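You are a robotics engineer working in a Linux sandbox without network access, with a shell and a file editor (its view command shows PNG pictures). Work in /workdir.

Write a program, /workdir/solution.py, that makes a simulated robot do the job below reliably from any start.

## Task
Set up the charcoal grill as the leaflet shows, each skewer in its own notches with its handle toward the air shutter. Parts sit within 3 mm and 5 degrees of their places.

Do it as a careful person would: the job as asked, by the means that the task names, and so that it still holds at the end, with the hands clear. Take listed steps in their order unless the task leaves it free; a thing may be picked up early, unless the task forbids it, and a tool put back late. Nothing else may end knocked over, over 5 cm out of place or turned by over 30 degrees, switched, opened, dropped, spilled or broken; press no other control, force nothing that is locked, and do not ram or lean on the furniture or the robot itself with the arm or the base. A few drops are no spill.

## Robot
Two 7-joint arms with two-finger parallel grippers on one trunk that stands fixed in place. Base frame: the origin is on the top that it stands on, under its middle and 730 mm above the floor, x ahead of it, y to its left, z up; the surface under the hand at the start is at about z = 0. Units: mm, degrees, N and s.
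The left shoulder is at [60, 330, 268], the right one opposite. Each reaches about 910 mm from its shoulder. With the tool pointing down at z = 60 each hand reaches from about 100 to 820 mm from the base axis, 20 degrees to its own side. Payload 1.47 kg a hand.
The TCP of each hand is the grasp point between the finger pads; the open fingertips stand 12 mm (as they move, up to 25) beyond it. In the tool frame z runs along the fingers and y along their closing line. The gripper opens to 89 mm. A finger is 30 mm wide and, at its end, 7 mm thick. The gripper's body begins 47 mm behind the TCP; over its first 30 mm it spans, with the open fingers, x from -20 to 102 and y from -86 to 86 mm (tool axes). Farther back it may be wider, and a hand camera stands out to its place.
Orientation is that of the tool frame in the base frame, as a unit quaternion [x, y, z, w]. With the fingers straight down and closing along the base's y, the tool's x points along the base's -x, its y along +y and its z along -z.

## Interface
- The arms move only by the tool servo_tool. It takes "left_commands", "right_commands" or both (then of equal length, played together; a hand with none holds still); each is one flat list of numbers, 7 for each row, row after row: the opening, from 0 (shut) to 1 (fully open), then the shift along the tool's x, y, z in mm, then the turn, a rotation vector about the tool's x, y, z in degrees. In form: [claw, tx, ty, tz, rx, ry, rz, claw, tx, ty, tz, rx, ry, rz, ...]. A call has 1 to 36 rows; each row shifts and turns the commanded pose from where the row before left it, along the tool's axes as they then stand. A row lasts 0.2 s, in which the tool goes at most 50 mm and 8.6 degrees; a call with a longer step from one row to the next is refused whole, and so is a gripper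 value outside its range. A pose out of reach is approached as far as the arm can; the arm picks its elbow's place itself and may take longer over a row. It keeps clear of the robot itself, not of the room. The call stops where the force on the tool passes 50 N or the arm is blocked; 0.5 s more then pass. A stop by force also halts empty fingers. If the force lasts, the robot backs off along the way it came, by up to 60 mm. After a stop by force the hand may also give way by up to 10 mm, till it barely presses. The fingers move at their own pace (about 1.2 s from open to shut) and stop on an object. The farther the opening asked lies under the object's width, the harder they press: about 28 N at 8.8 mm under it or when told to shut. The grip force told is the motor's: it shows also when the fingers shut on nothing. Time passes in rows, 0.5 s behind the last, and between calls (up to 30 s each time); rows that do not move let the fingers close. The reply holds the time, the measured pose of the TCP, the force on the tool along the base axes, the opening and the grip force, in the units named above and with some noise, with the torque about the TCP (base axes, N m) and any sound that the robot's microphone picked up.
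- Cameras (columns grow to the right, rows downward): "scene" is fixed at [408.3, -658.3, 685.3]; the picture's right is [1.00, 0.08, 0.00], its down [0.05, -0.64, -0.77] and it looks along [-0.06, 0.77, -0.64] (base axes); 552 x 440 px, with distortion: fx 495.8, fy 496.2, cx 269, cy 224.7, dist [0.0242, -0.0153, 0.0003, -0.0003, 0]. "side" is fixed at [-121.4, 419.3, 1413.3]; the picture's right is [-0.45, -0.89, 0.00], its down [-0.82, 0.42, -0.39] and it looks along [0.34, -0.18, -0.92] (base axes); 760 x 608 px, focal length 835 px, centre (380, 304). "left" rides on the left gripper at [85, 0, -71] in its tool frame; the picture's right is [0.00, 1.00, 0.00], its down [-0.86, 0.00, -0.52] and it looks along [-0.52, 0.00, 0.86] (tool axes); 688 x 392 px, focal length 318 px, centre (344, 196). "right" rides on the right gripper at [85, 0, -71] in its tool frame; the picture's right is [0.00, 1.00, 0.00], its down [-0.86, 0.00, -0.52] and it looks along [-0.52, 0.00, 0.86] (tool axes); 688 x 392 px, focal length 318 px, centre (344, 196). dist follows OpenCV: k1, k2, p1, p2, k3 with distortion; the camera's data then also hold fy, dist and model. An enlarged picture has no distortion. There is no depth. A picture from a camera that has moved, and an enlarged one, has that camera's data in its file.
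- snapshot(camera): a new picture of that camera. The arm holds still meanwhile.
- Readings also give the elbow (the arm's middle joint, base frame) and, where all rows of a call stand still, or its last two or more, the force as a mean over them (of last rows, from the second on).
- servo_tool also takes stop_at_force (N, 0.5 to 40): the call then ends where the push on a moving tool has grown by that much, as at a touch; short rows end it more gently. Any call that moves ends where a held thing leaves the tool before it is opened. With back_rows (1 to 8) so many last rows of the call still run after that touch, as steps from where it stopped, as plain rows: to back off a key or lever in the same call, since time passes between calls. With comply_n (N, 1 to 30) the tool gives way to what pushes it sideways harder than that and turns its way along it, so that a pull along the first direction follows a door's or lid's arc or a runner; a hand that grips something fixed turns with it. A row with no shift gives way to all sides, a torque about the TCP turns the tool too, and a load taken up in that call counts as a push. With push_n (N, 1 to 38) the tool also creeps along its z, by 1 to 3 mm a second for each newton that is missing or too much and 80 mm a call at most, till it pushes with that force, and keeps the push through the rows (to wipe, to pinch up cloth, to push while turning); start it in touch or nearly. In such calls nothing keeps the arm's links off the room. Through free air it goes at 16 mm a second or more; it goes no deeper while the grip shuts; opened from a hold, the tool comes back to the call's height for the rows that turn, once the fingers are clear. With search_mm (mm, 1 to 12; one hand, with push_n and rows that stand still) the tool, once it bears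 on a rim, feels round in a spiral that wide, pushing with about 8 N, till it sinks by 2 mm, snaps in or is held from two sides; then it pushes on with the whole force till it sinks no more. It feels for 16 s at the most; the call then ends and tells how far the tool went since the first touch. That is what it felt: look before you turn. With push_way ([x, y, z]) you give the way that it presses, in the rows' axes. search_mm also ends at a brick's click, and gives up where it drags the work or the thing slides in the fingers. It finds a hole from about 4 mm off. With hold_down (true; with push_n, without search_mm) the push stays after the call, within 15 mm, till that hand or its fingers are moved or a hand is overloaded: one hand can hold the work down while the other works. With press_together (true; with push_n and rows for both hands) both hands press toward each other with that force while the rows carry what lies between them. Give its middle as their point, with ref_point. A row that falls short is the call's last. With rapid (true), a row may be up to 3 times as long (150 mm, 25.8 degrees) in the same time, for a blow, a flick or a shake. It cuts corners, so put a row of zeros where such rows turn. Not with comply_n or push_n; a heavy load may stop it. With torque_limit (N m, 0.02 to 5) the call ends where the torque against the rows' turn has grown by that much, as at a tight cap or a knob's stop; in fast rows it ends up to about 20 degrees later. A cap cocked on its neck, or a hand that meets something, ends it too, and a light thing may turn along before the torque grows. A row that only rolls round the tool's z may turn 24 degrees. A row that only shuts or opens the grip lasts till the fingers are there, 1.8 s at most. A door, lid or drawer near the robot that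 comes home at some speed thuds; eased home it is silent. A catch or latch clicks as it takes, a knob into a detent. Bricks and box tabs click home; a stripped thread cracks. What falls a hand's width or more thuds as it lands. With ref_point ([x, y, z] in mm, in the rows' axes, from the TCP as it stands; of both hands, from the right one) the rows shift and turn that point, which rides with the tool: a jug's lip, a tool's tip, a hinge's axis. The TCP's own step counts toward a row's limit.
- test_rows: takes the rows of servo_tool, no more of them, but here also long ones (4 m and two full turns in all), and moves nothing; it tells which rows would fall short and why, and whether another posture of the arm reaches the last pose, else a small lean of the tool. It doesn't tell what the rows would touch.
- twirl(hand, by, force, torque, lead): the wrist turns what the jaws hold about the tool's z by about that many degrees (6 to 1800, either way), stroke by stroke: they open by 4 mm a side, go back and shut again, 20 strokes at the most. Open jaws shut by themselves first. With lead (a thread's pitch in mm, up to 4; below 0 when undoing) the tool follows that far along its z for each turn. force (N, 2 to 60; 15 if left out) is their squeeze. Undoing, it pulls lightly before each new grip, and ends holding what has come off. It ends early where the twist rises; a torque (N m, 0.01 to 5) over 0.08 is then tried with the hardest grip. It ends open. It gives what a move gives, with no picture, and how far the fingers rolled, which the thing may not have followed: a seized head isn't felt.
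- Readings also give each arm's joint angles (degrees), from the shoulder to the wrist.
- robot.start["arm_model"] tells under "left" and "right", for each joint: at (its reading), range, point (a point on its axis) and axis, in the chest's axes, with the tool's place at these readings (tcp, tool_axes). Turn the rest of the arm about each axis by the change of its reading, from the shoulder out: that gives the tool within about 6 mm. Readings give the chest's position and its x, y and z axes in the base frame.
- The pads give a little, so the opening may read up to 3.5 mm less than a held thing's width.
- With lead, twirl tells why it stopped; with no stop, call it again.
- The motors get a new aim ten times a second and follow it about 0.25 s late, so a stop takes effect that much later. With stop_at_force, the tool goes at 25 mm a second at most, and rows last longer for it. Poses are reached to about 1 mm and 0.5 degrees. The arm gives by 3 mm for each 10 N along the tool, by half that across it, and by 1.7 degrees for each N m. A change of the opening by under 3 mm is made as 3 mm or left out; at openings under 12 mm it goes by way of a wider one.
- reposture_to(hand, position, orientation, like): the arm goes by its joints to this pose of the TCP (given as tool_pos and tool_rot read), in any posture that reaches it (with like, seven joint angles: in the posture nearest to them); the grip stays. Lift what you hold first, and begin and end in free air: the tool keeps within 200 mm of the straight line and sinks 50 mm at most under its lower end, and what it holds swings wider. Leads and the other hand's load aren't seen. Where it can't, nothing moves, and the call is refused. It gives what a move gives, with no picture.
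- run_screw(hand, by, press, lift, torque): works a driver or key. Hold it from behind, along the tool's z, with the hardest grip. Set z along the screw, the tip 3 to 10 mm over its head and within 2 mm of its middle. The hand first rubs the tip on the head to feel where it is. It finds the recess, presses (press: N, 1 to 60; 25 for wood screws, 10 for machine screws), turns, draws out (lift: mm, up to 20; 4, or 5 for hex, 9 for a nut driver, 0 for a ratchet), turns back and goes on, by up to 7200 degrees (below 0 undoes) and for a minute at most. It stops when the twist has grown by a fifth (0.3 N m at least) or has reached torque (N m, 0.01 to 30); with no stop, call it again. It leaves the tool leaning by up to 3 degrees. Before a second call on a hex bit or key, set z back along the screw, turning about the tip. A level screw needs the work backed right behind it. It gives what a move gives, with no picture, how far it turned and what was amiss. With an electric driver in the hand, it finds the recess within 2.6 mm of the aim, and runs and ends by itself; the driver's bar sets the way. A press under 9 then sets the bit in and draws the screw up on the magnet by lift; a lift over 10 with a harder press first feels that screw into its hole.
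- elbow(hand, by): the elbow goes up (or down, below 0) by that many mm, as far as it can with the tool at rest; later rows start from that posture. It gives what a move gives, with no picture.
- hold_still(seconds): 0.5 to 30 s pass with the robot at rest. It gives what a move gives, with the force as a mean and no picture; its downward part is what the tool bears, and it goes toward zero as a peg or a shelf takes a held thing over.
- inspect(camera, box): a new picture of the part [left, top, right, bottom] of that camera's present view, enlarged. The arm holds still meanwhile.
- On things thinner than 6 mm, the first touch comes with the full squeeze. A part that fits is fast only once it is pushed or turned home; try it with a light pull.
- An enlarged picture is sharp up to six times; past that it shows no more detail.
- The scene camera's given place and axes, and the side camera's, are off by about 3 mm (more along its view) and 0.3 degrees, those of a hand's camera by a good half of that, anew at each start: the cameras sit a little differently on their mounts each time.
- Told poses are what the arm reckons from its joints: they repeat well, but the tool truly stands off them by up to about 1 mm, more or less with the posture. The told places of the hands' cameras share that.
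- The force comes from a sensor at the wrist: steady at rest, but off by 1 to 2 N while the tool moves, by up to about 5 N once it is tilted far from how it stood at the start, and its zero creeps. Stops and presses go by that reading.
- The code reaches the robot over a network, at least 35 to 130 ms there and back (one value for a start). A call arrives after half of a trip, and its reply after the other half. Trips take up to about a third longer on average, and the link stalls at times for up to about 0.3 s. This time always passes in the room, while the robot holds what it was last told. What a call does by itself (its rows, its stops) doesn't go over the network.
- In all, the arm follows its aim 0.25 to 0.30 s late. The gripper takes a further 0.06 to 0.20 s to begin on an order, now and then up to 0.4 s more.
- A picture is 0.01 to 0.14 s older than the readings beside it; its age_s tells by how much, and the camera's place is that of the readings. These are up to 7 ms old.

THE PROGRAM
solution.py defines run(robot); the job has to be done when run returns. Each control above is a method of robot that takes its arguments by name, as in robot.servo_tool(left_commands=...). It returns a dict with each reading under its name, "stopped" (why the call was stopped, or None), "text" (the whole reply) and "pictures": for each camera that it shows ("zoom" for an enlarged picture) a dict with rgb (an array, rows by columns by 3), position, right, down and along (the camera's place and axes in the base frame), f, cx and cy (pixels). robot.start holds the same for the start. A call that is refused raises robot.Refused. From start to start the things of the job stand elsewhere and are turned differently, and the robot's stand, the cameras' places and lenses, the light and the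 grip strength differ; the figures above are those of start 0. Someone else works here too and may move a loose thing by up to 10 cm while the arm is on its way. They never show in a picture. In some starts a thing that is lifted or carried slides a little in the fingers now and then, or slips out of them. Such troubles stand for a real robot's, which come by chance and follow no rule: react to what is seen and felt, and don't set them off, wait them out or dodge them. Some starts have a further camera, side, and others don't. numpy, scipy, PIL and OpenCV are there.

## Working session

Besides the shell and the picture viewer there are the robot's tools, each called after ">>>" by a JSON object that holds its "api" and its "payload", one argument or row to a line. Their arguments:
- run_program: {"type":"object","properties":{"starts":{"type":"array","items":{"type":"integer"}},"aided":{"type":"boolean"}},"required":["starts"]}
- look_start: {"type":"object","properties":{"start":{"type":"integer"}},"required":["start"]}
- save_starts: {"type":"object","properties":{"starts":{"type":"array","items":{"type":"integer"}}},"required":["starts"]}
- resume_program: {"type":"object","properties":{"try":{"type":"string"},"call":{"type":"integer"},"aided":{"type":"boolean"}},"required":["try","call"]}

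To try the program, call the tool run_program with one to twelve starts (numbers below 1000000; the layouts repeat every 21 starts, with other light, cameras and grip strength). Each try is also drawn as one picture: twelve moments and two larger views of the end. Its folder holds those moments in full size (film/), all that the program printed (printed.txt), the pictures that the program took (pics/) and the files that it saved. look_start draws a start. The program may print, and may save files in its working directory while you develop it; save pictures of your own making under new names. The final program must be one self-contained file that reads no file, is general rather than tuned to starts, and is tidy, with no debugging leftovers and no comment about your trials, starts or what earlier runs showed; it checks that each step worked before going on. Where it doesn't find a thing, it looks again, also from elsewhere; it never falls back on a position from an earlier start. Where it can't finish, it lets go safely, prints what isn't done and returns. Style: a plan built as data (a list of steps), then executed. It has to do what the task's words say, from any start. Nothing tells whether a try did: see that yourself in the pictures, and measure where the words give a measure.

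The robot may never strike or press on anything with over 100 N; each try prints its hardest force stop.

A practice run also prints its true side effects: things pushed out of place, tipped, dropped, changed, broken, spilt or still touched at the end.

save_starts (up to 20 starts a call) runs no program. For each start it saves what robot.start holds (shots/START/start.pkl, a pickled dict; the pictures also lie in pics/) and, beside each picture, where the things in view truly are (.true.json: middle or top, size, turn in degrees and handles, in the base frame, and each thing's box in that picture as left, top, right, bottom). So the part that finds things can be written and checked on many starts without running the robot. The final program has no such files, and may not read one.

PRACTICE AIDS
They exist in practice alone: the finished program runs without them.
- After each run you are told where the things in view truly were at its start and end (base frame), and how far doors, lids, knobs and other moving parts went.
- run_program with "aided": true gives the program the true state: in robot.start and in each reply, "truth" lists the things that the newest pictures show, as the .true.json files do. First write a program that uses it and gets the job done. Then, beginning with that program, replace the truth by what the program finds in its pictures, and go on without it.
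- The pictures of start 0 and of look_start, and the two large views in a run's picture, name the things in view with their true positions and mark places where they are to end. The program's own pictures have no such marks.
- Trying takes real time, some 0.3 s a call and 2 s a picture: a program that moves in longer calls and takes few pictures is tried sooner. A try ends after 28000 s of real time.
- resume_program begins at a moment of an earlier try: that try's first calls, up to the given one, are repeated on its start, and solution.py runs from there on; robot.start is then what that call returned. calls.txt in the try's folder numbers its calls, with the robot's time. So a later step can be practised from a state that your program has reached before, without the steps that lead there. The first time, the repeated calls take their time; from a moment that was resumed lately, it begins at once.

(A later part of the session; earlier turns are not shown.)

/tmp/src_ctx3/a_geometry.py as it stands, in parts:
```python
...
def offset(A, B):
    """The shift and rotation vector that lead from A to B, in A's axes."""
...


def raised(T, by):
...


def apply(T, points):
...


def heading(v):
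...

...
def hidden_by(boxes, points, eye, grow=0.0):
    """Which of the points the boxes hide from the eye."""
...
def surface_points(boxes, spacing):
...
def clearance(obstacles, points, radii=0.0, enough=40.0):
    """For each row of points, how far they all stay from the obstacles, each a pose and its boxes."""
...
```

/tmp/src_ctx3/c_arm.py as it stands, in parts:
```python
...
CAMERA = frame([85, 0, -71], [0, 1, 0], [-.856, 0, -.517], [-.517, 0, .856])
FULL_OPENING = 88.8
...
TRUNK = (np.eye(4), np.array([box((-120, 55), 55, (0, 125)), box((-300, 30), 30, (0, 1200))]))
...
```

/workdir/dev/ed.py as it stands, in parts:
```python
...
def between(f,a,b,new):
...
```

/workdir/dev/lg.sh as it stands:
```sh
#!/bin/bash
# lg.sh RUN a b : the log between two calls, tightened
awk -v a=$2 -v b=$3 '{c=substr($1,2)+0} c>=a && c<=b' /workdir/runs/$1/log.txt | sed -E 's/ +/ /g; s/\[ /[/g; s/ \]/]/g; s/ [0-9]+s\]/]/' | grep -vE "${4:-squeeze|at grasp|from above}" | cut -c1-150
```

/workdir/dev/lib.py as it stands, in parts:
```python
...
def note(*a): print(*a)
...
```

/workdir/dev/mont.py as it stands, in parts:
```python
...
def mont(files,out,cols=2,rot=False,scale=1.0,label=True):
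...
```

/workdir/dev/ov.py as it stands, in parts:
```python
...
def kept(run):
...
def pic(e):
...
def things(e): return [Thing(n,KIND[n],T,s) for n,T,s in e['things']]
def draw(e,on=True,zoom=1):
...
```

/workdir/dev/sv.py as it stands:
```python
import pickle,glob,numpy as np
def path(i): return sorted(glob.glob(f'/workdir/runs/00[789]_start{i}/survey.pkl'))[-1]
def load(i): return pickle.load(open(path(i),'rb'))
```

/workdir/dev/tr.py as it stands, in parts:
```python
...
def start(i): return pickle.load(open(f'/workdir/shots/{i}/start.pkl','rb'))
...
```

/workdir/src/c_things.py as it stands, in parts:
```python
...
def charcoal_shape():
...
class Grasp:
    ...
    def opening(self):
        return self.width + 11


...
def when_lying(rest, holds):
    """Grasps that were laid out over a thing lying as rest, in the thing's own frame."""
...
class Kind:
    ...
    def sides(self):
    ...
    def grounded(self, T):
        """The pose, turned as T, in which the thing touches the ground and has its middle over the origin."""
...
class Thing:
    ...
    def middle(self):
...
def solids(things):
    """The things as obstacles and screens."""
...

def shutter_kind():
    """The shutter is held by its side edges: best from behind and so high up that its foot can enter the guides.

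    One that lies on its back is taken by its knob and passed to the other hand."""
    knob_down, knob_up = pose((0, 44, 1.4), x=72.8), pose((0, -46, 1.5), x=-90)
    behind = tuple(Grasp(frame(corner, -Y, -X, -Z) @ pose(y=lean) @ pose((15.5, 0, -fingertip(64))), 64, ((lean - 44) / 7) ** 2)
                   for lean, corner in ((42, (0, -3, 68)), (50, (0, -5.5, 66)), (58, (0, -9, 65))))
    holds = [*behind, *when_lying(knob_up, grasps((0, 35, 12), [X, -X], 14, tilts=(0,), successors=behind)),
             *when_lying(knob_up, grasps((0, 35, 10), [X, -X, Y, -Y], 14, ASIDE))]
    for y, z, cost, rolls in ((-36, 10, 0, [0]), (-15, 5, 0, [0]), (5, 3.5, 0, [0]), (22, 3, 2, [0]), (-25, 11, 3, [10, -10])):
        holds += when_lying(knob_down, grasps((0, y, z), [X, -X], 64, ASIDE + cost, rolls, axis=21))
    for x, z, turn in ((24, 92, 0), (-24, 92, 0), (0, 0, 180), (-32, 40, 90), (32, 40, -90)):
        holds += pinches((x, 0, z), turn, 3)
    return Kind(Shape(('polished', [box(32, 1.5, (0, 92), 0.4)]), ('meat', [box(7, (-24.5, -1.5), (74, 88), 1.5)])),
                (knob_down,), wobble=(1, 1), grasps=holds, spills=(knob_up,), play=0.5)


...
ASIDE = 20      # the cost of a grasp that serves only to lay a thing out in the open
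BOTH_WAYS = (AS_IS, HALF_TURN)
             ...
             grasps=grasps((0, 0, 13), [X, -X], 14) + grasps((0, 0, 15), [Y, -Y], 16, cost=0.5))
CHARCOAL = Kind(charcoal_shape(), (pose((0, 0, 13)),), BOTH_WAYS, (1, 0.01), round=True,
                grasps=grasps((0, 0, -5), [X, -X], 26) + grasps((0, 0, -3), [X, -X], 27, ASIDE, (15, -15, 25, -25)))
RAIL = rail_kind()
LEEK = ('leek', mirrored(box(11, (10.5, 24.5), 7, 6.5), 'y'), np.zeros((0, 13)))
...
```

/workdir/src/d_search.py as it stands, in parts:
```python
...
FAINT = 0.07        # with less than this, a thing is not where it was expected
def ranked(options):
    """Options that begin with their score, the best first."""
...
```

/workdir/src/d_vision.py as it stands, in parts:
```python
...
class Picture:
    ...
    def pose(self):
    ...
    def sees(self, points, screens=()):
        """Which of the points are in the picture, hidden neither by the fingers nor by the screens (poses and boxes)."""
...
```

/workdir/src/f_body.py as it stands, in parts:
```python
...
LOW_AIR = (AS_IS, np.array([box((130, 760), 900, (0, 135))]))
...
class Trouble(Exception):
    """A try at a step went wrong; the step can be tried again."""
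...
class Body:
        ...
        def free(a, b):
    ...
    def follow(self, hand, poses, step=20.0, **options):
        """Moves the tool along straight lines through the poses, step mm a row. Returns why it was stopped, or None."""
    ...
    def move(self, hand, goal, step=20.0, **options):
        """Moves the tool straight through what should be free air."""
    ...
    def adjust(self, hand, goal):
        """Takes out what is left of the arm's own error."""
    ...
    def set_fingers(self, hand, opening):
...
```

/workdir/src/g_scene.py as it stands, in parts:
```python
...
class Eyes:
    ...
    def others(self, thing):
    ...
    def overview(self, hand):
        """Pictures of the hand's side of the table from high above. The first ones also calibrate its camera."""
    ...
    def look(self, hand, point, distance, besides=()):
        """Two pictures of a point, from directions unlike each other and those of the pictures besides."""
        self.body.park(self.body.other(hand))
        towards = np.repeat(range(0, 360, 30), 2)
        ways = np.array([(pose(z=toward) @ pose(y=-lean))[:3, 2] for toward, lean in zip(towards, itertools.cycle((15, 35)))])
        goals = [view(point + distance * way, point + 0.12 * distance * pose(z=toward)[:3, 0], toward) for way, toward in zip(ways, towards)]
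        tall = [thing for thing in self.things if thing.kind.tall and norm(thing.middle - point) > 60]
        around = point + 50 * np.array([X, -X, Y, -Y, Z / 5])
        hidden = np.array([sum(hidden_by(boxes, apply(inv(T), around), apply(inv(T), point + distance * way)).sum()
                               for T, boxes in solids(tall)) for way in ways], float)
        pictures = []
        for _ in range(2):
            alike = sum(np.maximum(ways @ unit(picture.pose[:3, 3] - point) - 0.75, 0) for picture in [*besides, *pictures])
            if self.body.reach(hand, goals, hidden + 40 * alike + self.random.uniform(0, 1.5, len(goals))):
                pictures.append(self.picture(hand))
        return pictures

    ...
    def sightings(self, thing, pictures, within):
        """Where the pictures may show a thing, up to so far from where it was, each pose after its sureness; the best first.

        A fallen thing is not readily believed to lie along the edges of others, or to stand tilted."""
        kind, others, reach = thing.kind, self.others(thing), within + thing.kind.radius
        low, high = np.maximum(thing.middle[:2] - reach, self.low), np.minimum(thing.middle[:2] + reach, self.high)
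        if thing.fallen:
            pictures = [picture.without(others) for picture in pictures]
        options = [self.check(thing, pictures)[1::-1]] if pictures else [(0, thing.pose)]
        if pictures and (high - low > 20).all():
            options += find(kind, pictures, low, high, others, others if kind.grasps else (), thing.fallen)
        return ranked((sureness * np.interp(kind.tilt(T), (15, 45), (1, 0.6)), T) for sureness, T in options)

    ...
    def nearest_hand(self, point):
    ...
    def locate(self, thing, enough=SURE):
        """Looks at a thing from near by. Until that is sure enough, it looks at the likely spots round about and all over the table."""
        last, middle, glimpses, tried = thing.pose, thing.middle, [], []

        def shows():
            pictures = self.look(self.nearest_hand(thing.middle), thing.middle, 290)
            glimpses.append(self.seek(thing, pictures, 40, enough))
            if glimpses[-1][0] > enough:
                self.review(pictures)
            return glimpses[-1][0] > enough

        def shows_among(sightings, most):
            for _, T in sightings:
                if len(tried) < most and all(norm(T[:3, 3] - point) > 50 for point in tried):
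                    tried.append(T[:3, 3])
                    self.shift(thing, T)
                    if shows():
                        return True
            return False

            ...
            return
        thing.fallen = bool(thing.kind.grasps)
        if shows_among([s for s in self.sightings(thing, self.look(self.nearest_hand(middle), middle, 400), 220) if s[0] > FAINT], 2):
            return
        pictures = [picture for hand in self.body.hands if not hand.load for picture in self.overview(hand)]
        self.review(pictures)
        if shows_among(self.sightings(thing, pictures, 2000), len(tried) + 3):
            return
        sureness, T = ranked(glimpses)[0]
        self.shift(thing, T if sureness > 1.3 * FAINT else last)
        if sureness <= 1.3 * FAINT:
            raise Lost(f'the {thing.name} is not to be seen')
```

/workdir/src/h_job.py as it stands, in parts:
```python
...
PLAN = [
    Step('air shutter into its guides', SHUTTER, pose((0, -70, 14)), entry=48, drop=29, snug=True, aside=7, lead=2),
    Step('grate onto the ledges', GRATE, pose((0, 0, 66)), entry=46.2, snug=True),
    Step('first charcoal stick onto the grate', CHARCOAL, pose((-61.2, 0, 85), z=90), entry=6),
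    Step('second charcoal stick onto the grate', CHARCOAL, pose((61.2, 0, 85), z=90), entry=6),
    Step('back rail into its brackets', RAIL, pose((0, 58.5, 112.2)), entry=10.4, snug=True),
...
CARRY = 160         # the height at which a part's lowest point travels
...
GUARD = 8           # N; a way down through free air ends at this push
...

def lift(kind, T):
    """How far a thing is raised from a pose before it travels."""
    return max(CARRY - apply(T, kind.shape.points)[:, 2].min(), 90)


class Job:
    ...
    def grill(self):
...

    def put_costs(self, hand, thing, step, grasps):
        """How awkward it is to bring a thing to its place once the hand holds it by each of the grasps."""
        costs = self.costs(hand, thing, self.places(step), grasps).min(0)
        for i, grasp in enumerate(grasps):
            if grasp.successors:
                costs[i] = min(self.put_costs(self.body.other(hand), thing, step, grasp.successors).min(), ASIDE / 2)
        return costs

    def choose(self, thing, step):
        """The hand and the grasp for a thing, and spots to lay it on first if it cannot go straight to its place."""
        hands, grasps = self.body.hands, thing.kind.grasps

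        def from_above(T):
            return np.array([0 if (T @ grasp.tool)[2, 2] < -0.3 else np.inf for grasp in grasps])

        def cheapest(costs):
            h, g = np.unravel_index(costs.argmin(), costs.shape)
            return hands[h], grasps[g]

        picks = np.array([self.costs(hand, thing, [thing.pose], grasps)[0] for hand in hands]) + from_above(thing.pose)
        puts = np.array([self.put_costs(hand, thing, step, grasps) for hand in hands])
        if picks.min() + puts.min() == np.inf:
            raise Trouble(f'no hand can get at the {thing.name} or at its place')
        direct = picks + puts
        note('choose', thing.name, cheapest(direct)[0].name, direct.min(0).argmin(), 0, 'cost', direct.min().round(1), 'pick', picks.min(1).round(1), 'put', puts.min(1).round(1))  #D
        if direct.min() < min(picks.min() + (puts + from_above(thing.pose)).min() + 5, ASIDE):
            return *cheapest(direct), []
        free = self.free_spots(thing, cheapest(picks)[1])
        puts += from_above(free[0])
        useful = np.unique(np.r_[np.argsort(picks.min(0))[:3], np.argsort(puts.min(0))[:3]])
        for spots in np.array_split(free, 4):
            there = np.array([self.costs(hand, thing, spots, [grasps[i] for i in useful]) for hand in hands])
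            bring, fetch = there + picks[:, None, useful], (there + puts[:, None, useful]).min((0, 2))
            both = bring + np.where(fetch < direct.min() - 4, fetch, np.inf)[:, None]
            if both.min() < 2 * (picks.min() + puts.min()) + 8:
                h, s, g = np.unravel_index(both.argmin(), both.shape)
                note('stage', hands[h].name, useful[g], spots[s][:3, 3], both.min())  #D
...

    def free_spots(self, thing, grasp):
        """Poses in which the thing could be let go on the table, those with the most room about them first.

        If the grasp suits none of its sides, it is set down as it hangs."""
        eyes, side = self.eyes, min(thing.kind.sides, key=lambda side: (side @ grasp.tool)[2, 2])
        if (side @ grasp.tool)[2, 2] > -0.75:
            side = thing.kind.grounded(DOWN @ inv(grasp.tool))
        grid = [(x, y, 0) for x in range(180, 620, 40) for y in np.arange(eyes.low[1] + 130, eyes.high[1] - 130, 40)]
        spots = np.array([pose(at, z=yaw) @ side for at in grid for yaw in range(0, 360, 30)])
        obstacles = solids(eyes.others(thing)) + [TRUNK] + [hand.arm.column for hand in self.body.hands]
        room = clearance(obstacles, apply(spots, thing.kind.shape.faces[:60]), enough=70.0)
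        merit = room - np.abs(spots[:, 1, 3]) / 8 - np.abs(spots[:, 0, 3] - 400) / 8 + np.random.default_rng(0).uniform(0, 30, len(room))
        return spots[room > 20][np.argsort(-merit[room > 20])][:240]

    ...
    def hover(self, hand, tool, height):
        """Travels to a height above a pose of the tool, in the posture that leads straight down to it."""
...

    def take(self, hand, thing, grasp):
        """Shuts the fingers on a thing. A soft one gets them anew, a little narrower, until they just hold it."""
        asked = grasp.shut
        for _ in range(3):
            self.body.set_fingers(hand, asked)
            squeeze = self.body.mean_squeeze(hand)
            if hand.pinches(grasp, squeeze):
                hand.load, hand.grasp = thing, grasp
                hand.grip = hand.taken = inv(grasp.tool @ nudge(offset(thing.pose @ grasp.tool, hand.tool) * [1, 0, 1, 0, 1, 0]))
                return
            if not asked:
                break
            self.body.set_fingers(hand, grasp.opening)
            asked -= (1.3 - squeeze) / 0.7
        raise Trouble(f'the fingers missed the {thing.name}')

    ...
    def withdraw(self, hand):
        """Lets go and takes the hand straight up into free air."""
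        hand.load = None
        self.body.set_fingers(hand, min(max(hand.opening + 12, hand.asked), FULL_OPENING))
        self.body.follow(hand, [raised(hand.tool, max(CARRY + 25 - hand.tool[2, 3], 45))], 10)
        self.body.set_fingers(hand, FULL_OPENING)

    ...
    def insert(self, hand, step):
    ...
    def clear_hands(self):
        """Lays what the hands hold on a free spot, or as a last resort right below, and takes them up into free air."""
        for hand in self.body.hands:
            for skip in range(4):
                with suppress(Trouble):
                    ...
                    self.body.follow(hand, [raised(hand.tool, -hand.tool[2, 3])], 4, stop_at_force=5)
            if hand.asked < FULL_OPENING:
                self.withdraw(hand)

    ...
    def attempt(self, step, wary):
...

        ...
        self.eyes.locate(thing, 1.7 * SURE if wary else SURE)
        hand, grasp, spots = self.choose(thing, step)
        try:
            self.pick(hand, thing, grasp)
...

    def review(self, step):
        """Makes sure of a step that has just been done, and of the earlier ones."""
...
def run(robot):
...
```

>>> {"api": "run_program", "payload": {
  "starts": [23,24,25,26],
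  "aided": true
}}

```text
start 23: the program ran to its end; ended at 2255 s after 1256 calls; force stops 0; side effects: none; picture: runs/035_start23/film.png
truly, at the start (base frame, mm): clay table grill middle [249.0, 237.0, 62.0], turned -77.0 degrees; iron fire grate middle [100.0, 587.0, 16.0], turned -48.0 degrees; air shutter middle [415.0, 130.0, 4.0], turned -174.0 degrees; notched rail middle [322.0, 566.0, 20.0], turned -81.0 degrees; charcoal stick middle [509.0, 122.0, 13.0], turned -62.0 degrees; notched rail middle [463.0, 461.0, 12.0], turned -83.0 degrees; charcoal stick middle [414.0, -90.0, 13.0], turned 72.0 degrees; chicken skewer middle [181.0, -155.0, 21.0], turned -118.0 degrees; pepper skewer middle [634.0, 15.0, 13.0], turned 148.0 degrees; meatball skewer middle [496.0, 217.0, 13.0], turned 92.0 degrees; shutter stand middle [445.0, 15.0, 20.0], turned -90.0 degrees; skewer plate middle [261.0, -76.0, 5.0], turned -98.0 degrees; leaflet middle [620.0, 526.0, 133.0], turned -90.0 degrees; rail holder middle [346.0, 570.0, 9.0], turned -81.0 degrees
truly, at the end (base frame, mm): clay table grill middle [249.0, 237.0, 62.0], turned -77.0 degrees; iron fire grate middle [252.0, 239.0, 82.0], turned 103.0 degrees; air shutter middle [173.0, 220.0, 60.0], turned -77.0 degrees; notched rail middle [322.0, 566.0, 20.0], turned -81.0 degrees; charcoal stick middle [280.0, 272.0, 84.0], turned -76.0 degrees; notched rail middle [463.0, 461.0, 12.0], turned -83.0 degrees; charcoal stick middle [414.0, -91.0, 13.0], turned 72.0 degrees; chicken skewer middle [181.0, -155.0, 21.0], turned -118.0 degrees; pepper skewer middle [641.0, 25.0, 13.0], turned 148.0 degrees; meatball skewer middle [496.0, 217.0, 13.0], turned 92.0 degrees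; leaflet middle [620.0, 526.0, 133.0], turned -90.0 degrees; rail holder middle [346.0, 570.0, 9.0], turned -81.0 degrees
air shutter into its guides: the air shutter slipped out of the fingers
air shutter into its guides: the air shutter has slid in the fingers
grate onto the ledges: the grate slipped out of the fingers
first charcoal stick onto the grate: the charcoal stick slipped out of the fingers
first charcoal stick onto the grate: no hand can get at the charcoal stick or at its place
first charcoal stick onto the grate: no hand can get at the charcoal stick or at its place
first charcoal stick onto the grate: no hand can get at the charcoal stick or at its place
first charcoal stick onto the grate: no hand can get at the charcoal stick or at its place
first charcoal stick onto the grate: no hand can get at the charcoal stick or at its place
first charcoal stick onto the grate: no hand can get at the charcoal stick or at its place
first charcoal stick onto the grate: no hand can get at the charcoal stick or at its place
first charcoal stick onto the grate: no hand can get at the charcoal stick or at its place
first charcoal stick onto the grate: no hand can get at the charcoal stick or at its place
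first charcoal stick onto the grate: no hand can get at the charcoal stick or at its place
first charcoal stick onto the grate: no hand can get at the charcoal stick or at its place
Not done: first charcoal stick onto the grate; second charcoal stick onto the grate; back rail into its brackets; front rail into its brackets; chicken skewer into the left notches; pepper skewer into the middle notches; meatball skewer into the right notches

start 24: the program ran to its end; ended at 2207 s after 1210 calls; force stops 0; side effects: none; picture: runs/035_start24/film.png
truly, at the start (base frame, mm): clay table grill middle [291.0, 243.0, 62.0], turned -94.0 degrees; iron fire grate middle [117.0, 562.0, 16.0], turned -146.0 degrees; air shutter middle [401.0, -239.0, 4.0], turned 66.0 degrees; notched rail middle [303.0, 609.0, 20.0], turned -93.0 degrees; charcoal stick middle [490.0, -126.0, 13.0], turned -94.0 degrees; notched rail middle [450.0, 591.0, 12.0], turned 72.0 degrees; charcoal stick middle [645.0, -76.0, 13.0], turned -100.0 degrees; chicken skewer middle [462.0, 265.0, 13.0], turned -3.0 degrees; pepper skewer middle [141.0, 53.0, 13.0], turned 161.0 degrees; meatball skewer middle [572.0, 7.0, 13.0], turned -8.0 degrees; skewer plate middle [295.0, -60.0, 5.0], turned -90.0 degrees; shutter stand middle [445.0, 15.0, 20.0], turned -90.0 degrees; leaflet middle [632.0, 394.0, 133.0], turned -84.0 degrees
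truly, at the end (base frame, mm): clay table grill middle [291.0, 243.0, 62.0], turned -94.0 degrees; iron fire grate middle [293.0, 245.0, 82.0], turned 86.0 degrees; air shutter middle [214.0, 248.0, 60.0], turned -94.0 degrees; notched rail middle [303.0, 609.0, 20.0], turned -93.0 degrees; charcoal stick middle [265.0, 306.0, 84.0], turned -93.0 degrees; notched rail middle [450.0, 591.0, 12.0], turned 72.0 degrees; charcoal stick middle [645.0, -76.0, 13.0], turned -100.0 degrees; chicken skewer middle [462.0, 265.0, 13.0], turned -3.0 degrees; pepper skewer middle [141.0, 53.0, 13.0], turned 161.0 degrees; meatball skewer middle [572.0, 7.0, 13.0], turned -8.0 degrees; shutter stand middle [445.0, 15.0, 20.0], turned -90.0 degrees; skewer plate middle [295.0, -60.0, 5.0], turned -90.0 degrees; leaflet middle [632.0, 394.0, 133.0], turned -84.0 degrees
air shutter into its guides: the air shutter slipped out of the fingers
grate onto the ledges: the fingers missed the grate
grate onto the ledges: the grate slipped out of the fingers
first charcoal stick onto the grate: the charcoal stick slipped out of the fingers
first charcoal stick onto the grate: no hand can get at the charcoal stick or at its place
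first charcoal stick onto the grate: no hand can get at the charcoal stick or at its place
first charcoal stick onto the grate: no hand can get at the charcoal stick or at its place
first charcoal stick onto the grate: no hand can get at the charcoal stick or at its place
first charcoal stick onto the grate: no hand can get at the charcoal stick or at its place
first charcoal stick onto the grate: no hand can get at the charcoal stick or at its place
first charcoal stick onto the grate: the charcoal stick is not to be seen
first charcoal stick onto the grate: no hand can get at the charcoal stick or at its place
Not done: first charcoal stick onto the grate; second charcoal stick onto the grate; back rail into its brackets; front rail into its brackets; chicken skewer into the left notches; pepper skewer into the middle notches; meatball skewer into the right notches

start 25: the program ran to its end; ended at 1012 s after 596 calls; force stops 0; side effects: grill grate was dropped, not set down; grill coal1 was dropped, not set down; grill shutter was dropped, not set down; grill coal0 was dropped, not set down; picture: runs/035_start25/film.png
truly, at the start (base frame, mm): clay table grill middle [298.0, 271.0, 62.0], turned -161.0 degrees; air shutter middle [611.0, 153.0, 4.0], turned -55.0 degrees; notched rail middle [380.0, 582.0, 20.0], turned -83.0 degrees; charcoal stick middle [544.0, 5.0, 13.0], turned 168.0 degrees; notched rail middle [428.0, 588.0, 20.0], turned -83.0 degrees; charcoal stick middle [417.0, -267.0, 13.0], turned -172.0 degrees; chicken skewer middle [296.0, -222.0, 13.0], turned 92.0 degrees; pepper skewer middle [302.0, 102.0, 13.0], turned 97.0 degrees; meatball skewer middle [208.0, -28.0, 21.0], turned -78.0 degrees; shutter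 stand middle [445.0, 15.0, 20.0], turned -90.0 degrees; leaflet middle [584.0, 555.0, 133.0], turned -91.0 degrees; skewer plate middle [237.0, -91.0, 5.0], turned -78.0 degrees; rail holder middle [404.0, 585.0, 9.0], turned -83.0 degrees
truly, at the end (base frame, mm): clay table grill middle [298.0, 271.0, 62.0], turned -161.0 degrees; iron fire grate middle [298.0, 267.0, 82.0], turned -161.0 degrees; air shutter middle [273.0, 345.0, 60.0], turned -161.0 degrees; notched rail middle [380.0, 582.0, 20.0], turned -83.0 degrees; charcoal stick middle [358.0, 287.0, 84.0], turned -161.0 degrees; notched rail middle [428.0, 588.0, 20.0], turned -83.0 degrees; charcoal stick middle [344.0, 177.0, 13.0], turned -159.0 degrees; chicken skewer middle [296.0, -222.0, 13.0], turned 92.0 degrees; pepper skewer middle [293.0, 111.0, 13.0], turned 125.0 degrees; meatball skewer middle [208.0, -28.0, 21.0], turned -78.0 degrees; shutter stand middle [448.0, 5.0, 20.0], turned -86.0 degrees; skewer plate middle [237.0, -91.0, 5.0], turned -78.0 degrees
air shutter into its guides: the air shutter slipped out of the fingers
air shutter into its guides: the air shutter slipped out of the fingers
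grate onto the ledges: the grate slipped out of the fingers
grate onto the ledges: the grate slipped out of the fingers
grate onto the ledges: the grate slipped out of the fingers
first charcoal stick onto the grate: the charcoal stick slipped out of the fingers
second charcoal stick onto the grate: the charcoal stick slipped out of the fingers
second charcoal stick onto the grate: no hand can get at the charcoal stick or at its place
second charcoal stick onto the grate: no hand can get at the charcoal stick or at its place
second charcoal stick onto the grate: no hand can get at the charcoal stick or at its place
second charcoal stick onto the grate: no hand can get at the charcoal stick or at its place
second charcoal stick onto the grate: no hand can get at the charcoal stick or at its place
second charcoal stick onto the grate: no hand can get at the charcoal stick or at its place
second charcoal stick onto the grate: no hand can get at the charcoal stick or at its place
second charcoal stick onto the grate: no hand can get at the charcoal stick or at its place
second charcoal stick onto the grate: no hand can get at the charcoal stick or at its place
second charcoal stick onto the grate: no hand can get at the charcoal stick or at its place
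second charcoal stick onto the grate: no hand can get at the charcoal stick or at its place
Not done: second charcoal stick onto the grate; back rail into its brackets; front rail into its brackets; chicken skewer into the left notches; pepper skewer into the middle notches; meatball skewer into the right notches

start 26: the program ran to its end; ended at 1082 s after 413 calls; force stops 0; side effects: none; picture: runs/035_start26/film.png
truly, at the start (base frame, mm): clay table grill middle [296.0, 256.0, 62.0], turned -91.0 degrees; iron fire grate middle [158.0, 588.0, 16.0], turned 100.0 degrees; air shutter middle [522.0, 180.0, 4.0], turned 4.0 degrees; notched rail middle [257.0, 643.0, 12.0], turned -84.0 degrees; charcoal stick middle [588.0, 65.0, 13.0], turned -20.0 degrees; notched rail middle [438.0, 279.0, 12.0], turned 92.0 degrees; charcoal stick middle [551.0, -89.0, 13.0], turned -80.0 degrees; chicken skewer middle [356.0, -127.0, 13.0], turned -173.0 degrees; pepper skewer middle [250.0, -177.0, 22.0], turned -142.0 degrees; meatball skewer middle [173.0, 11.0, 24.0], turned 119.0 degrees; shutter stand middle [445.0, 15.0, 20.0], turned -90.0 degrees; skewer plate middle [238.0, -72.0, 5.0], turned -88.0 degrees; leaflet middle [622.0, 529.0, 133.0], turned -82.0 degrees; rail holder middle [375.0, 550.0, 9.0], turned -90.0 degrees
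truly, at the end (base frame, mm): clay table grill middle [296.0, 256.0, 62.0], turned -91.0 degrees; iron fire grate middle [158.0, 588.0, 16.0], turned 100.0 degrees; air shutter middle [736.0, 65.0, 13.0], turned 149.0 degrees; notched rail middle [257.0, 643.0, 12.0], turned -84.0 degrees; charcoal stick middle [588.0, 65.0, 13.0], turned -20.0 degrees; notched rail middle [438.0, 279.0, 12.0], turned 92.0 degrees; charcoal stick middle [551.0, -89.0, 13.0], turned -80.0 degrees; chicken skewer middle [356.0, -127.0, 13.0], turned -173.0 degrees; pepper skewer middle [250.0, -177.0, 22.0], turned -142.0 degrees; meatball skewer middle [173.0, 11.0, 24.0], turned 119.0 degrees; skewer plate middle [238.0, -72.0, 5.0], turned -88.0 degrees; shutter stand middle [445.0, 15.0, 20.0], turned -90.0 degrees
air shutter into its guides: the air shutter slipped out of the fingers
air shutter into its guides: the air shutter is not to be seen
air shutter into its guides: the air shutter is not to be seen
air shutter into its guides: the air shutter is not to be seen
Not done: air shutter into its guides; grate onto the ledges; first charcoal stick onto the grate; second charcoal stick onto the grate; back rail into its brackets; front rail into its brackets; chicken skewer into the left notches; pepper skewer into the middle notches; meatball skewer into the right notches
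```

```bash
cd /workdir; grep -h "seen char" runs/035_start2[345]/log.txt | grep -v "^$" | awk 'NR%9==0' | sed -E 's/ +/ /g' | cut -c1-150 | head -8; dev/lg.sh 035_start26 90 260 | grep -E "DROP|seen|TROU" | head -12; python3 - <<'EOF'
import json
for t in json.load(open('/workdir/shots/3/pics/000_side.true.json'))['things'] if __import__('os').path.exists('/workdir/shots/3/pics/000_side.true.json') else json.load(open('/workdir/shots/3/pics/000_scene.true.json'))['things']:
    if 'charc' in t['name']: print(t['size']); break
EOF
cat > /tmp/v.py <<'EOF'
import sys; sys.path.insert(0,'/workdir/dev')
from ov import *
def best(run,pt,lo,n=1):
    K=[e for e in kept(run) if e['call']>lo]; P=np.array(pt,float)
    K=[e for e in K if pic(e).sees(P[None])[0]][:14]
    return sorted(K,key=lambda e:norm((e['tool']@CAMERA)[:3,3]-P))[:n]
ims=[draw(e,False) for e in best('035_start26',(736,65,13),100,2)]
for r,p in (('035_start24',(265,306,84)),('035_start25',(344,177,13))):
    K=kept(r); e=[e for e in K[-8:] if pic(e).sees(np.array([p],float))[0]][-1]; ims.append(draw(e,False))
mont(ims,'v/a.png',2)
EOF
dev/py /tmp/v.py
```

```text
[490 850s] seen charcoal stick [280. 272. 83.] up [-0. 0.02 1. ] 0.08 | true ([280.0, 272.0, 84.0], -76.0, 90) 1
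[657 1160s] seen charcoal stick [264. 250. 108.] up [ 0. -0.06 1. ] 0.07 | true ([280.0, 272.0, 84.0], -76.0, 90) 36
[785 1390s] seen charcoal stick [280. 272. 84.] up [-0. -0.01 1. ] 0.16 | true ([280.0, 272.0, 84.0], -76.0, 90) 1
[961 1716s] seen charcoal stick [272. 239. 109.] up [0. 0. 1.] 0.06 | true ([280.0, 272.0, 84.0], -76.0, 90) 43
[1149 2057s] seen charcoal stick [435. -95. 39.] up [0. 0.01 1. ] 0.07 | true ([414.0, -91.0, 13.0], 72.0, 0) 34
[328 590s] seen charcoal stick [ 490. -126. 13.] up [-0. -0. 1.] 0.26 | true ([490.0, -126.0, 13.0], -94.0, 0) 1
[548 980s] seen charcoal stick [267. 306. 88.] up [-0. -0.08 1. ] 0.18 | true ([265.0, 306.0, 84.0], -93.0, 180) 5
[706 1266s] seen charcoal stick [273. 306. 88.] up [-0. 0.07 1. ] 0.1 | true ([265.0, 306.0, 84.0], -93.0, 180) 9
[96] DROP air shutter [523. 178. 183.] 6.88
[100] TROUBLE the air shutter slipped out of the fingers
[116] seen air shutter [436. 113. 21.] up [-0.02 -0.98 0.19] 0.03 | true ([736.0, 65.0, 13.0], 149.0, 90) 304
[134] seen air shutter [281. -126. 23.] up [-0.08 0.94 0.32] 0.06 | true ([736.0, 65.0, 13.0], 149.0, 90) 493
[147] seen air shutter [255. 1. 9.] up [-0. -1. -0.01] 0.06 | true ([736.0, 65.0, 13.0], 149.0, 90) 485
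[192] seen air shutter [271. 1. 9.] up [-0.02 -1. -0.04] 0.07 | true ([736.0, 65.0, 13.0], 149.0, 90) 470
[205] seen air shutter [257. -1. 11.] up [0.05 -1. -0.03] 0.06 | true ([736.0, 65.0, 13.0], 149.0, 90) 484
[212] seen air shutter [204. -139. 12.] up [0.04 -1. -0.] 0.07 | true ([736.0, 65.0, 13.0], 149.0, 90) 570
[212] TROUBLE the air shutter is not to be seen
[218] seen air shutter [449. 106. 15.] up [-0.01 0.95 0.3] 0.04 | true ([736.0, 65.0, 13.0], 149.0, 90) 290
[238] seen air shutter [260. -2. 10.] up [0.04 -1. 0.] 0.06 | true ([736.0, 65.0, 13.0], 149.0, 90) 481
[84.0, 26.0, 26.0]
```

View /workdir/v/a.png

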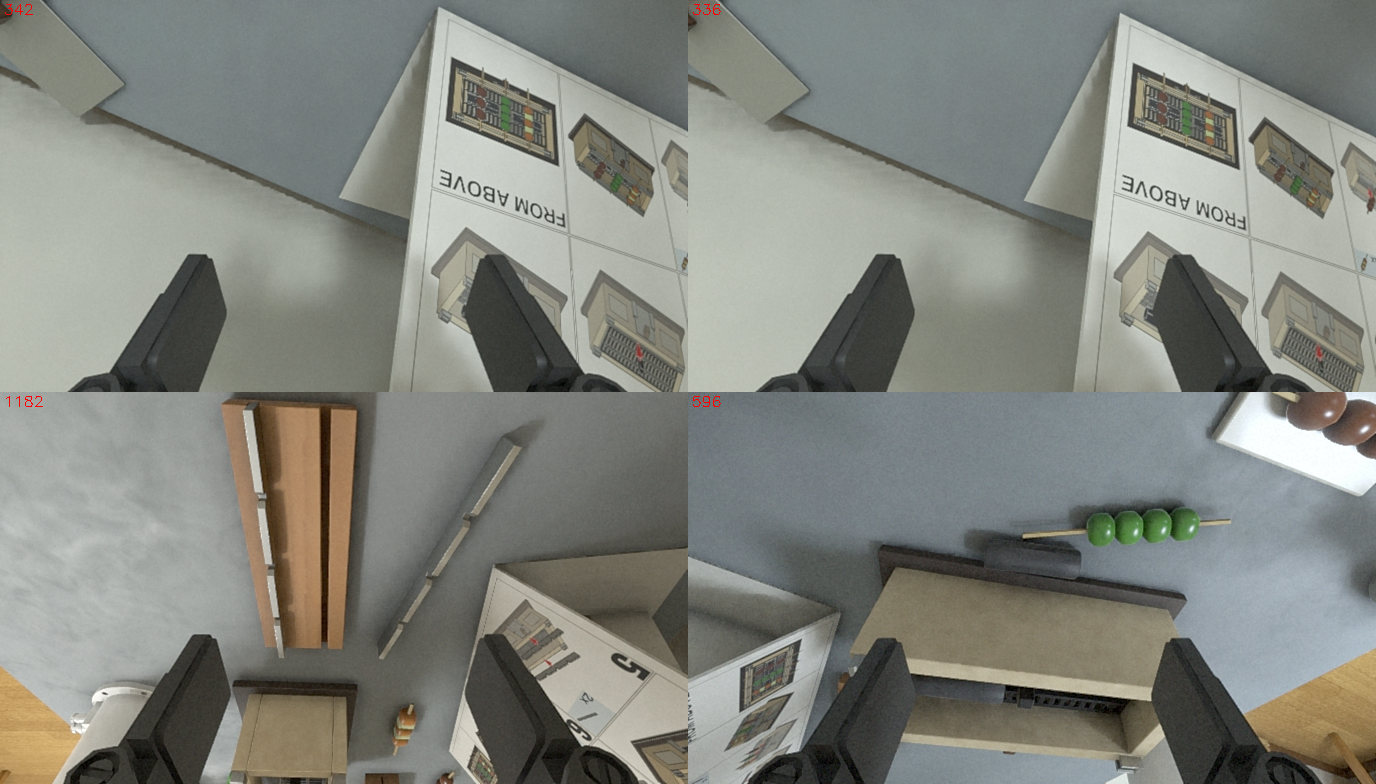

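```bash
cd /workdir; cat > /tmp/e9.py <<'EOF'
import sys; sys.path.insert(0,'/workdir/dev'); from ed import *
sub('things','        return self.width + 11\n','        return min(self.width + 11, FULL_OPENING) if self.width else 0.0\n')
sub('things','''def shutter_kind():''','''def charcoal_grasps():
    """A stick is held round its middle. Beside a wall it is taken aslant or by its ends."""
    holds = grasps((0, 0, -5), [X, -X], 26) + grasps((0, 0, -3), [X, -X], 27, ASIDE, (15, -15, 25, -25, 38, -38))
    for x, (z, cost) in itertools.product((0, 6, -6), ((-5, 5), (2, 8))):
        holds += grasps((x, 0, z), [Y, -Y], 84, ASIDE + cost)
    return holds


def shutter_kind():''')
between('things','CHARCOAL = Kind(','RAIL = rail_kind','''CHARCOAL = Kind(charcoal_shape(), (pose((0, 0, 13)),), BOTH_WAYS, (1, 0.01), grasps=charcoal_grasps(), round=True)
''')
sub('scene','''norm(thing.middle - point) > 60]
        around = point + 50 * np.array([X, -X, Y, -Y, Z / 5])
        hidden = np.array([sum(hidden_by(boxes, apply(inv(T), around), apply(inv(T), point + distance * way)).sum()
''','''norm(thing.middle - point) > 1]
        around, weights = point + 45 * np.array([X, -X, Y, -Y, 0 * Z]), (1, 1, 1, 1, 6)
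        hidden = np.array([sum(hidden_by(boxes, apply(inv(T), around), apply(inv(T), point + distance * way)) @ weights
''')
sub('scene','''        low, high = np.maximum(thing.middle[:2] - reach, self.low), np.minimum(thing.middle[:2] + reach, self.high)
''','''        middle = thing.middle[:2]
        low, high = np.maximum(middle - reach, self.low), np.clip(self.high, middle + 60, middle + reach)
''')
between('scene','''        if shows():
            return
        thing.fallen''','''        sureness, T = ranked(glimpses)''','''        def shows_round(point):
            self.shift(thing, pose(point - middle) @ last)
            sightings = self.sightings(thing, self.look(self.nearest_hand(point), point, 400), 220)
            return shows_among([sighting for sighting in sightings if sighting[0] > FAINT], 2)

        def shows_anywhere():
            pictures = [picture for hand in self.body.hands if not hand.load for picture in self.overview(hand)]
            self.review(pictures)
            return shows_among(self.sightings(thing, pictures, 2000), 3)

        if shows():
            return
        thing.fallen = bool(thing.kind.grasps)
        if shows_round(middle) or shows_anywhere() or shows_round(np.r_[self.high[0] + 15, middle[1:]]):
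            return
''')
sub('scene','''        def shows_among(sightings, most):
            for _, T in sightings:
''','''        def shows_among(sightings, count):
            most = len(tried) + count
            for _, T in sightings:
''')
sub('scene','''it looks at the likely spots round about and all over the table."""''','''it looks at the likely spots round about,
        all over the table, and along the wall behind it."""''')
sub('job','''        """The hand and the grasp for a thing, and spots to lay it on first if it cannot go straight to its place."""
        hands, grasps = self.body.hands, thing.kind.grasps

        def from_above(T):
            return np.array([0 if (T @ grasp.tool)[2, 2] < -0.3 else np.inf for grasp in grasps])

''','''        """The hand and the grasp for a thing, and spots to lay it on first if it cannot go straight to its place.

        None if it gives no hold."""
        hands, grasps = self.body.hands, thing.kind.grasps

''')
between('job','''        picks = np.array([self.costs(hand, thing, [thing.pose], grasps)[0]''','''        direct = picks''','''        picks = self.pick_costs(thing, thing.pose)
        if picks.min() == np.inf:
            return None
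        puts = np.array([self.put_costs(hand, thing, step, grasps) for hand in hands])
        if puts.min() == np.inf:
            raise Trouble(f'no hand can get at the place for the {thing.name}')
''')
sub('job','(puts + from_above(thing.pose))','(puts + from_above(thing.pose, grasps))')
sub('job','puts += from_above(free[0])','puts += from_above(free[0], grasps)')
sub('job','''    def put_costs(self''','''    def pick_costs(self, thing, T):
        """For both hands, how awkward each grasp is on the thing lying in a pose."""
        grasps = thing.kind.grasps
        return np.array([self.costs(hand, thing, [T], grasps)[0] for hand in self.body.hands]) + from_above(T, grasps)

    def put_costs(self''')
sub('job','''def lift(kind, T):''','''def from_above(T, grasps):
    """A cost that rules out the grasps which do not come from above on a thing in this pose."""
    return np.array([0 if (T @ grasp.tool)[2, 2] < -0.3 else np.inf for grasp in grasps])


def touches(thing, ways):
    """Grasps that only set the shut fingers on top of a thing, closing along each of the ways."""
    points = apply(thing.pose, surface_points(thing.kind.shape.boxes, 3))
    top = np.r_[thing.middle[:2], points[np.argsort(norm((points - thing.middle)[:, :2], axis=1))[:20], 2].max()]
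    return when_lying(thing.pose, [touch for way in ways for aside in (0, 4.5, -4.5)
                                   for touch in grasps(top + aside * way, [way], 0, abs(aside) / 3)])


def lift(kind, T):''')
sub('job','''        obstacles = solids(eyes.others(thing)) + [TRUNK] + [hand.arm.column for hand in self.body.hands]
        room = clearance(obstacles, apply(spots, thing.kind.shape.faces[:60]), enough=70.0)
''','''        room = self.room(thing, spots)
''')
sub('job','''    def free_spots(self''','''    def room(self, thing, poses):
        """How far a thing would be from everything but the table in each of the poses."""
        obstacles = [*solids(self.eyes.others(thing)), *self.body.walls, TRUNK, *(hand.arm.column for hand in self.body.hands)]
        return clearance(obstacles, apply(np.array(poses), thing.kind.shape.faces[:80]), enough=70.0)

    def choose_drag(self, thing):
        """The hand, the touch and the shift that best draw a thing to where it gives a hold."""
        ways = [pose(z=heading(thing.pose[:, 0]) + turn)[:3, 0] for turn in range(0, 360, 30)]
        options, holds = [], touches(thing, ways)
        for shift in (length * way for way in ways for length in (25, 50)):
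            room = self.room(thing, [pose(share * shift + 2 * Z) @ thing.pose for share in np.linspace(0, 1, 6)])
            if room.min() > min(room[0], 1) - 0.5:
                cost = min(self.pick_costs(thing, pose(shift) @ thing.pose).min(), 2 * ASIDE)
                options.append((room[-1] / 5 - cost + self.eyes.random.uniform(0, 5), shift))
        for _, shift in ranked(options):
            costs = np.array([self.costs(hand, thing, [thing.pose, pose(shift) @ thing.pose], holds).sum(0) for hand in self.body.hands])
            if costs.min() < np.inf:
                h, g = np.unravel_index(costs.argmin(), costs.shape)
                note('drag', shift, self.body.hands[h].name, g, costs.min(), len(options))  #D
                return self.body.hands[h], holds[g], shift
        raise Trouble(f'no hand can get at the {thing.name}')

    def free_spots(self''')
sub('job','''    def take(self, hand''','''    def drag(self, thing):
        """Draws a thing a little way along, with the shut fingers pressed lightly on it."""
        body, (hand, touch, shift) = self.body, self.choose_drag(thing)
        tool = thing.pose @ touch.tool
        self.hover(hand, tool, lift(thing.kind, thing.pose))
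        body.set_fingers(hand, 0)
        body.move(hand, raised(tool, 30), 5, stop_at_force=GUARD)
        body.adjust(hand, raised(tool, 30))
        if not body.follow(hand, [raised(tool, -7)], 1.2, stop_at_force=2.5):
            raise Trouble(f'the fingers missed the {thing.name}')
        note('touched', offset(tool, hand.tool), hand.force)  #D
        body.follow(hand, [pose(shift) @ hand.tool], 3, push_n=3, push_way=(-hand.tool[2, :3]).tolist())
        note('dragged', hand.tool[:3, 3] - tool[:3, 3], hand.force)  #D
        thing.pose, thing.fallen = pose(shift) @ thing.pose, True
        self.withdraw(hand)

    def take(self, hand''')
sub('job','''        self.body.set_fingers(hand, min(max(hand.opening + 12, hand.asked), FULL_OPENING))
''','''        if hand.opening > 1:
            self.body.set_fingers(hand, min(max(hand.opening + 12, hand.asked), FULL_OPENING))
''')
sub('job','''            if hand.asked < FULL_OPENING:
''','''            if hand.asked < FULL_OPENING or hand.tool[2, 3] < CARRY:
''')
sub('job','''        hand, grasp, spots = self.choose(thing, step)
''','''        choice = self.choose(thing, step)
        if choice is None:
            return self.drag(thing)
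        hand, grasp, spots = choice
''')
EOF
python3 /tmp/e9.py; cat > dev/t_pick.py <<'EOF'
"""t_pick.py RUN CALL INDEX [x y z yaw] : what the planner would do with a thing as recorded"""
from ov import *
import lib
def job_at(run,call):
    e=[k for k in kept(run) if k['call']<=call][-1]
    class R: start=pickle.load(open(f"/workdir/shots/{int(run.split('start')[1])%21}/start.pkl",'rb'))
    job=Job(R); job.things+=things(e); job.eyes.low,job.eyes.high=e['bounds']; job.body.walls=e['walls']; job.body.keep_off=[LOW_AIR]; return job
if __name__=='__main__':
    job=job_at(sys.argv[1],int(sys.argv[2])); t=job.things[int(sys.argv[3])]
    if len(sys.argv)>4: a=list(map(float,sys.argv[4:])); t.pose=pose(a[:3],z=a[3])@t.kind.grounded(t.kind.sides[-1])
    print(t.name,t.middle,'in grill',apply(inv(job.grill.pose),t.middle)); t0=time.time()
    c=job.choose(t,next(s for s in PLAN if s.kind is t.kind))
    if c is None: job.choose_drag(t)
    print(f'{time.time()-t0:.0f}s')
EOF
grep "seen char" runs/035_start25/log.txt | tail -1 | cut -c1-130; dev/py - <<'EOF'
import sys; sys.path.insert(0,'/workdir/dev')
from ov import *
for r in ('035_start23','035_start24','035_start25'): print([(i,t.middle.round()) for i,t in enumerate(things(kept(r)[-1])) if i in (11,12)])
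EOF
dev/py dev/t_pick.py 035_start23 800 11 280 272 72 -166; dev/py dev/t_pick.py 035_start24 560 11 265 306 72 -183;  dev/py dev/t_pick.py 035_start25 596 12; dev/py dev/t_pick.py 035_start26 200 13 736 65 0 149
```

```text
[596 1012s] seen charcoal stick [344. 177.  12.] up [-0.    0.02  1.  ] 0.27 | true ([344.0, 177.0, 13.0], -159.0, 90) 1
[(11, array([413., -90.,  15.])), (12, array([386., 586.,  18.]))]
[(11, array([645., -77.,  13.])), (12, array([584.,  24.,  12.]))]
[(11, array([344., 177.,  11.])), (12, array([357., 287.,  84.]))]
charcoal stick [280.   272.    80.84] in grill [-26.72  33.99  81.29]
charcoal stick [265.   306.    80.84] in grill [-61.17 -34.21  81.26]
drag [ -1.31 -24.97   0.  ] right 95 1.5000000002734173 2
2s
charcoal stick [356.79 286.91  84.39] in grill [-61.18  -0.01  84.71]
choose charcoal stick left 5 0 cost 0.9 pick [0.4 0.4] put [0.4 0.4]
1s
air shutter [736.    65.     2.47] in grill [184.47 438.75   1.15]
choose air shutter left 0 0 cost inf pick [ inf 11.1] put [0.5 0.5]
stage right 24 [ 483.   -231.84    1.5 ] 22.325733040415933
2sTraceback (most recent call last):
  File "/workdir/dev/t_pick.py", line 12, in <module>
    c=job.choose(t,next(s for s in PLAN if s.kind is t.kind))
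  File "/workdir/src/h_job.py", line 130, in choose
    raise Trouble(f'no hand can get at the place for the {thing.name}')
lib.Trouble: no hand can get at the place for the charcoal stick
```

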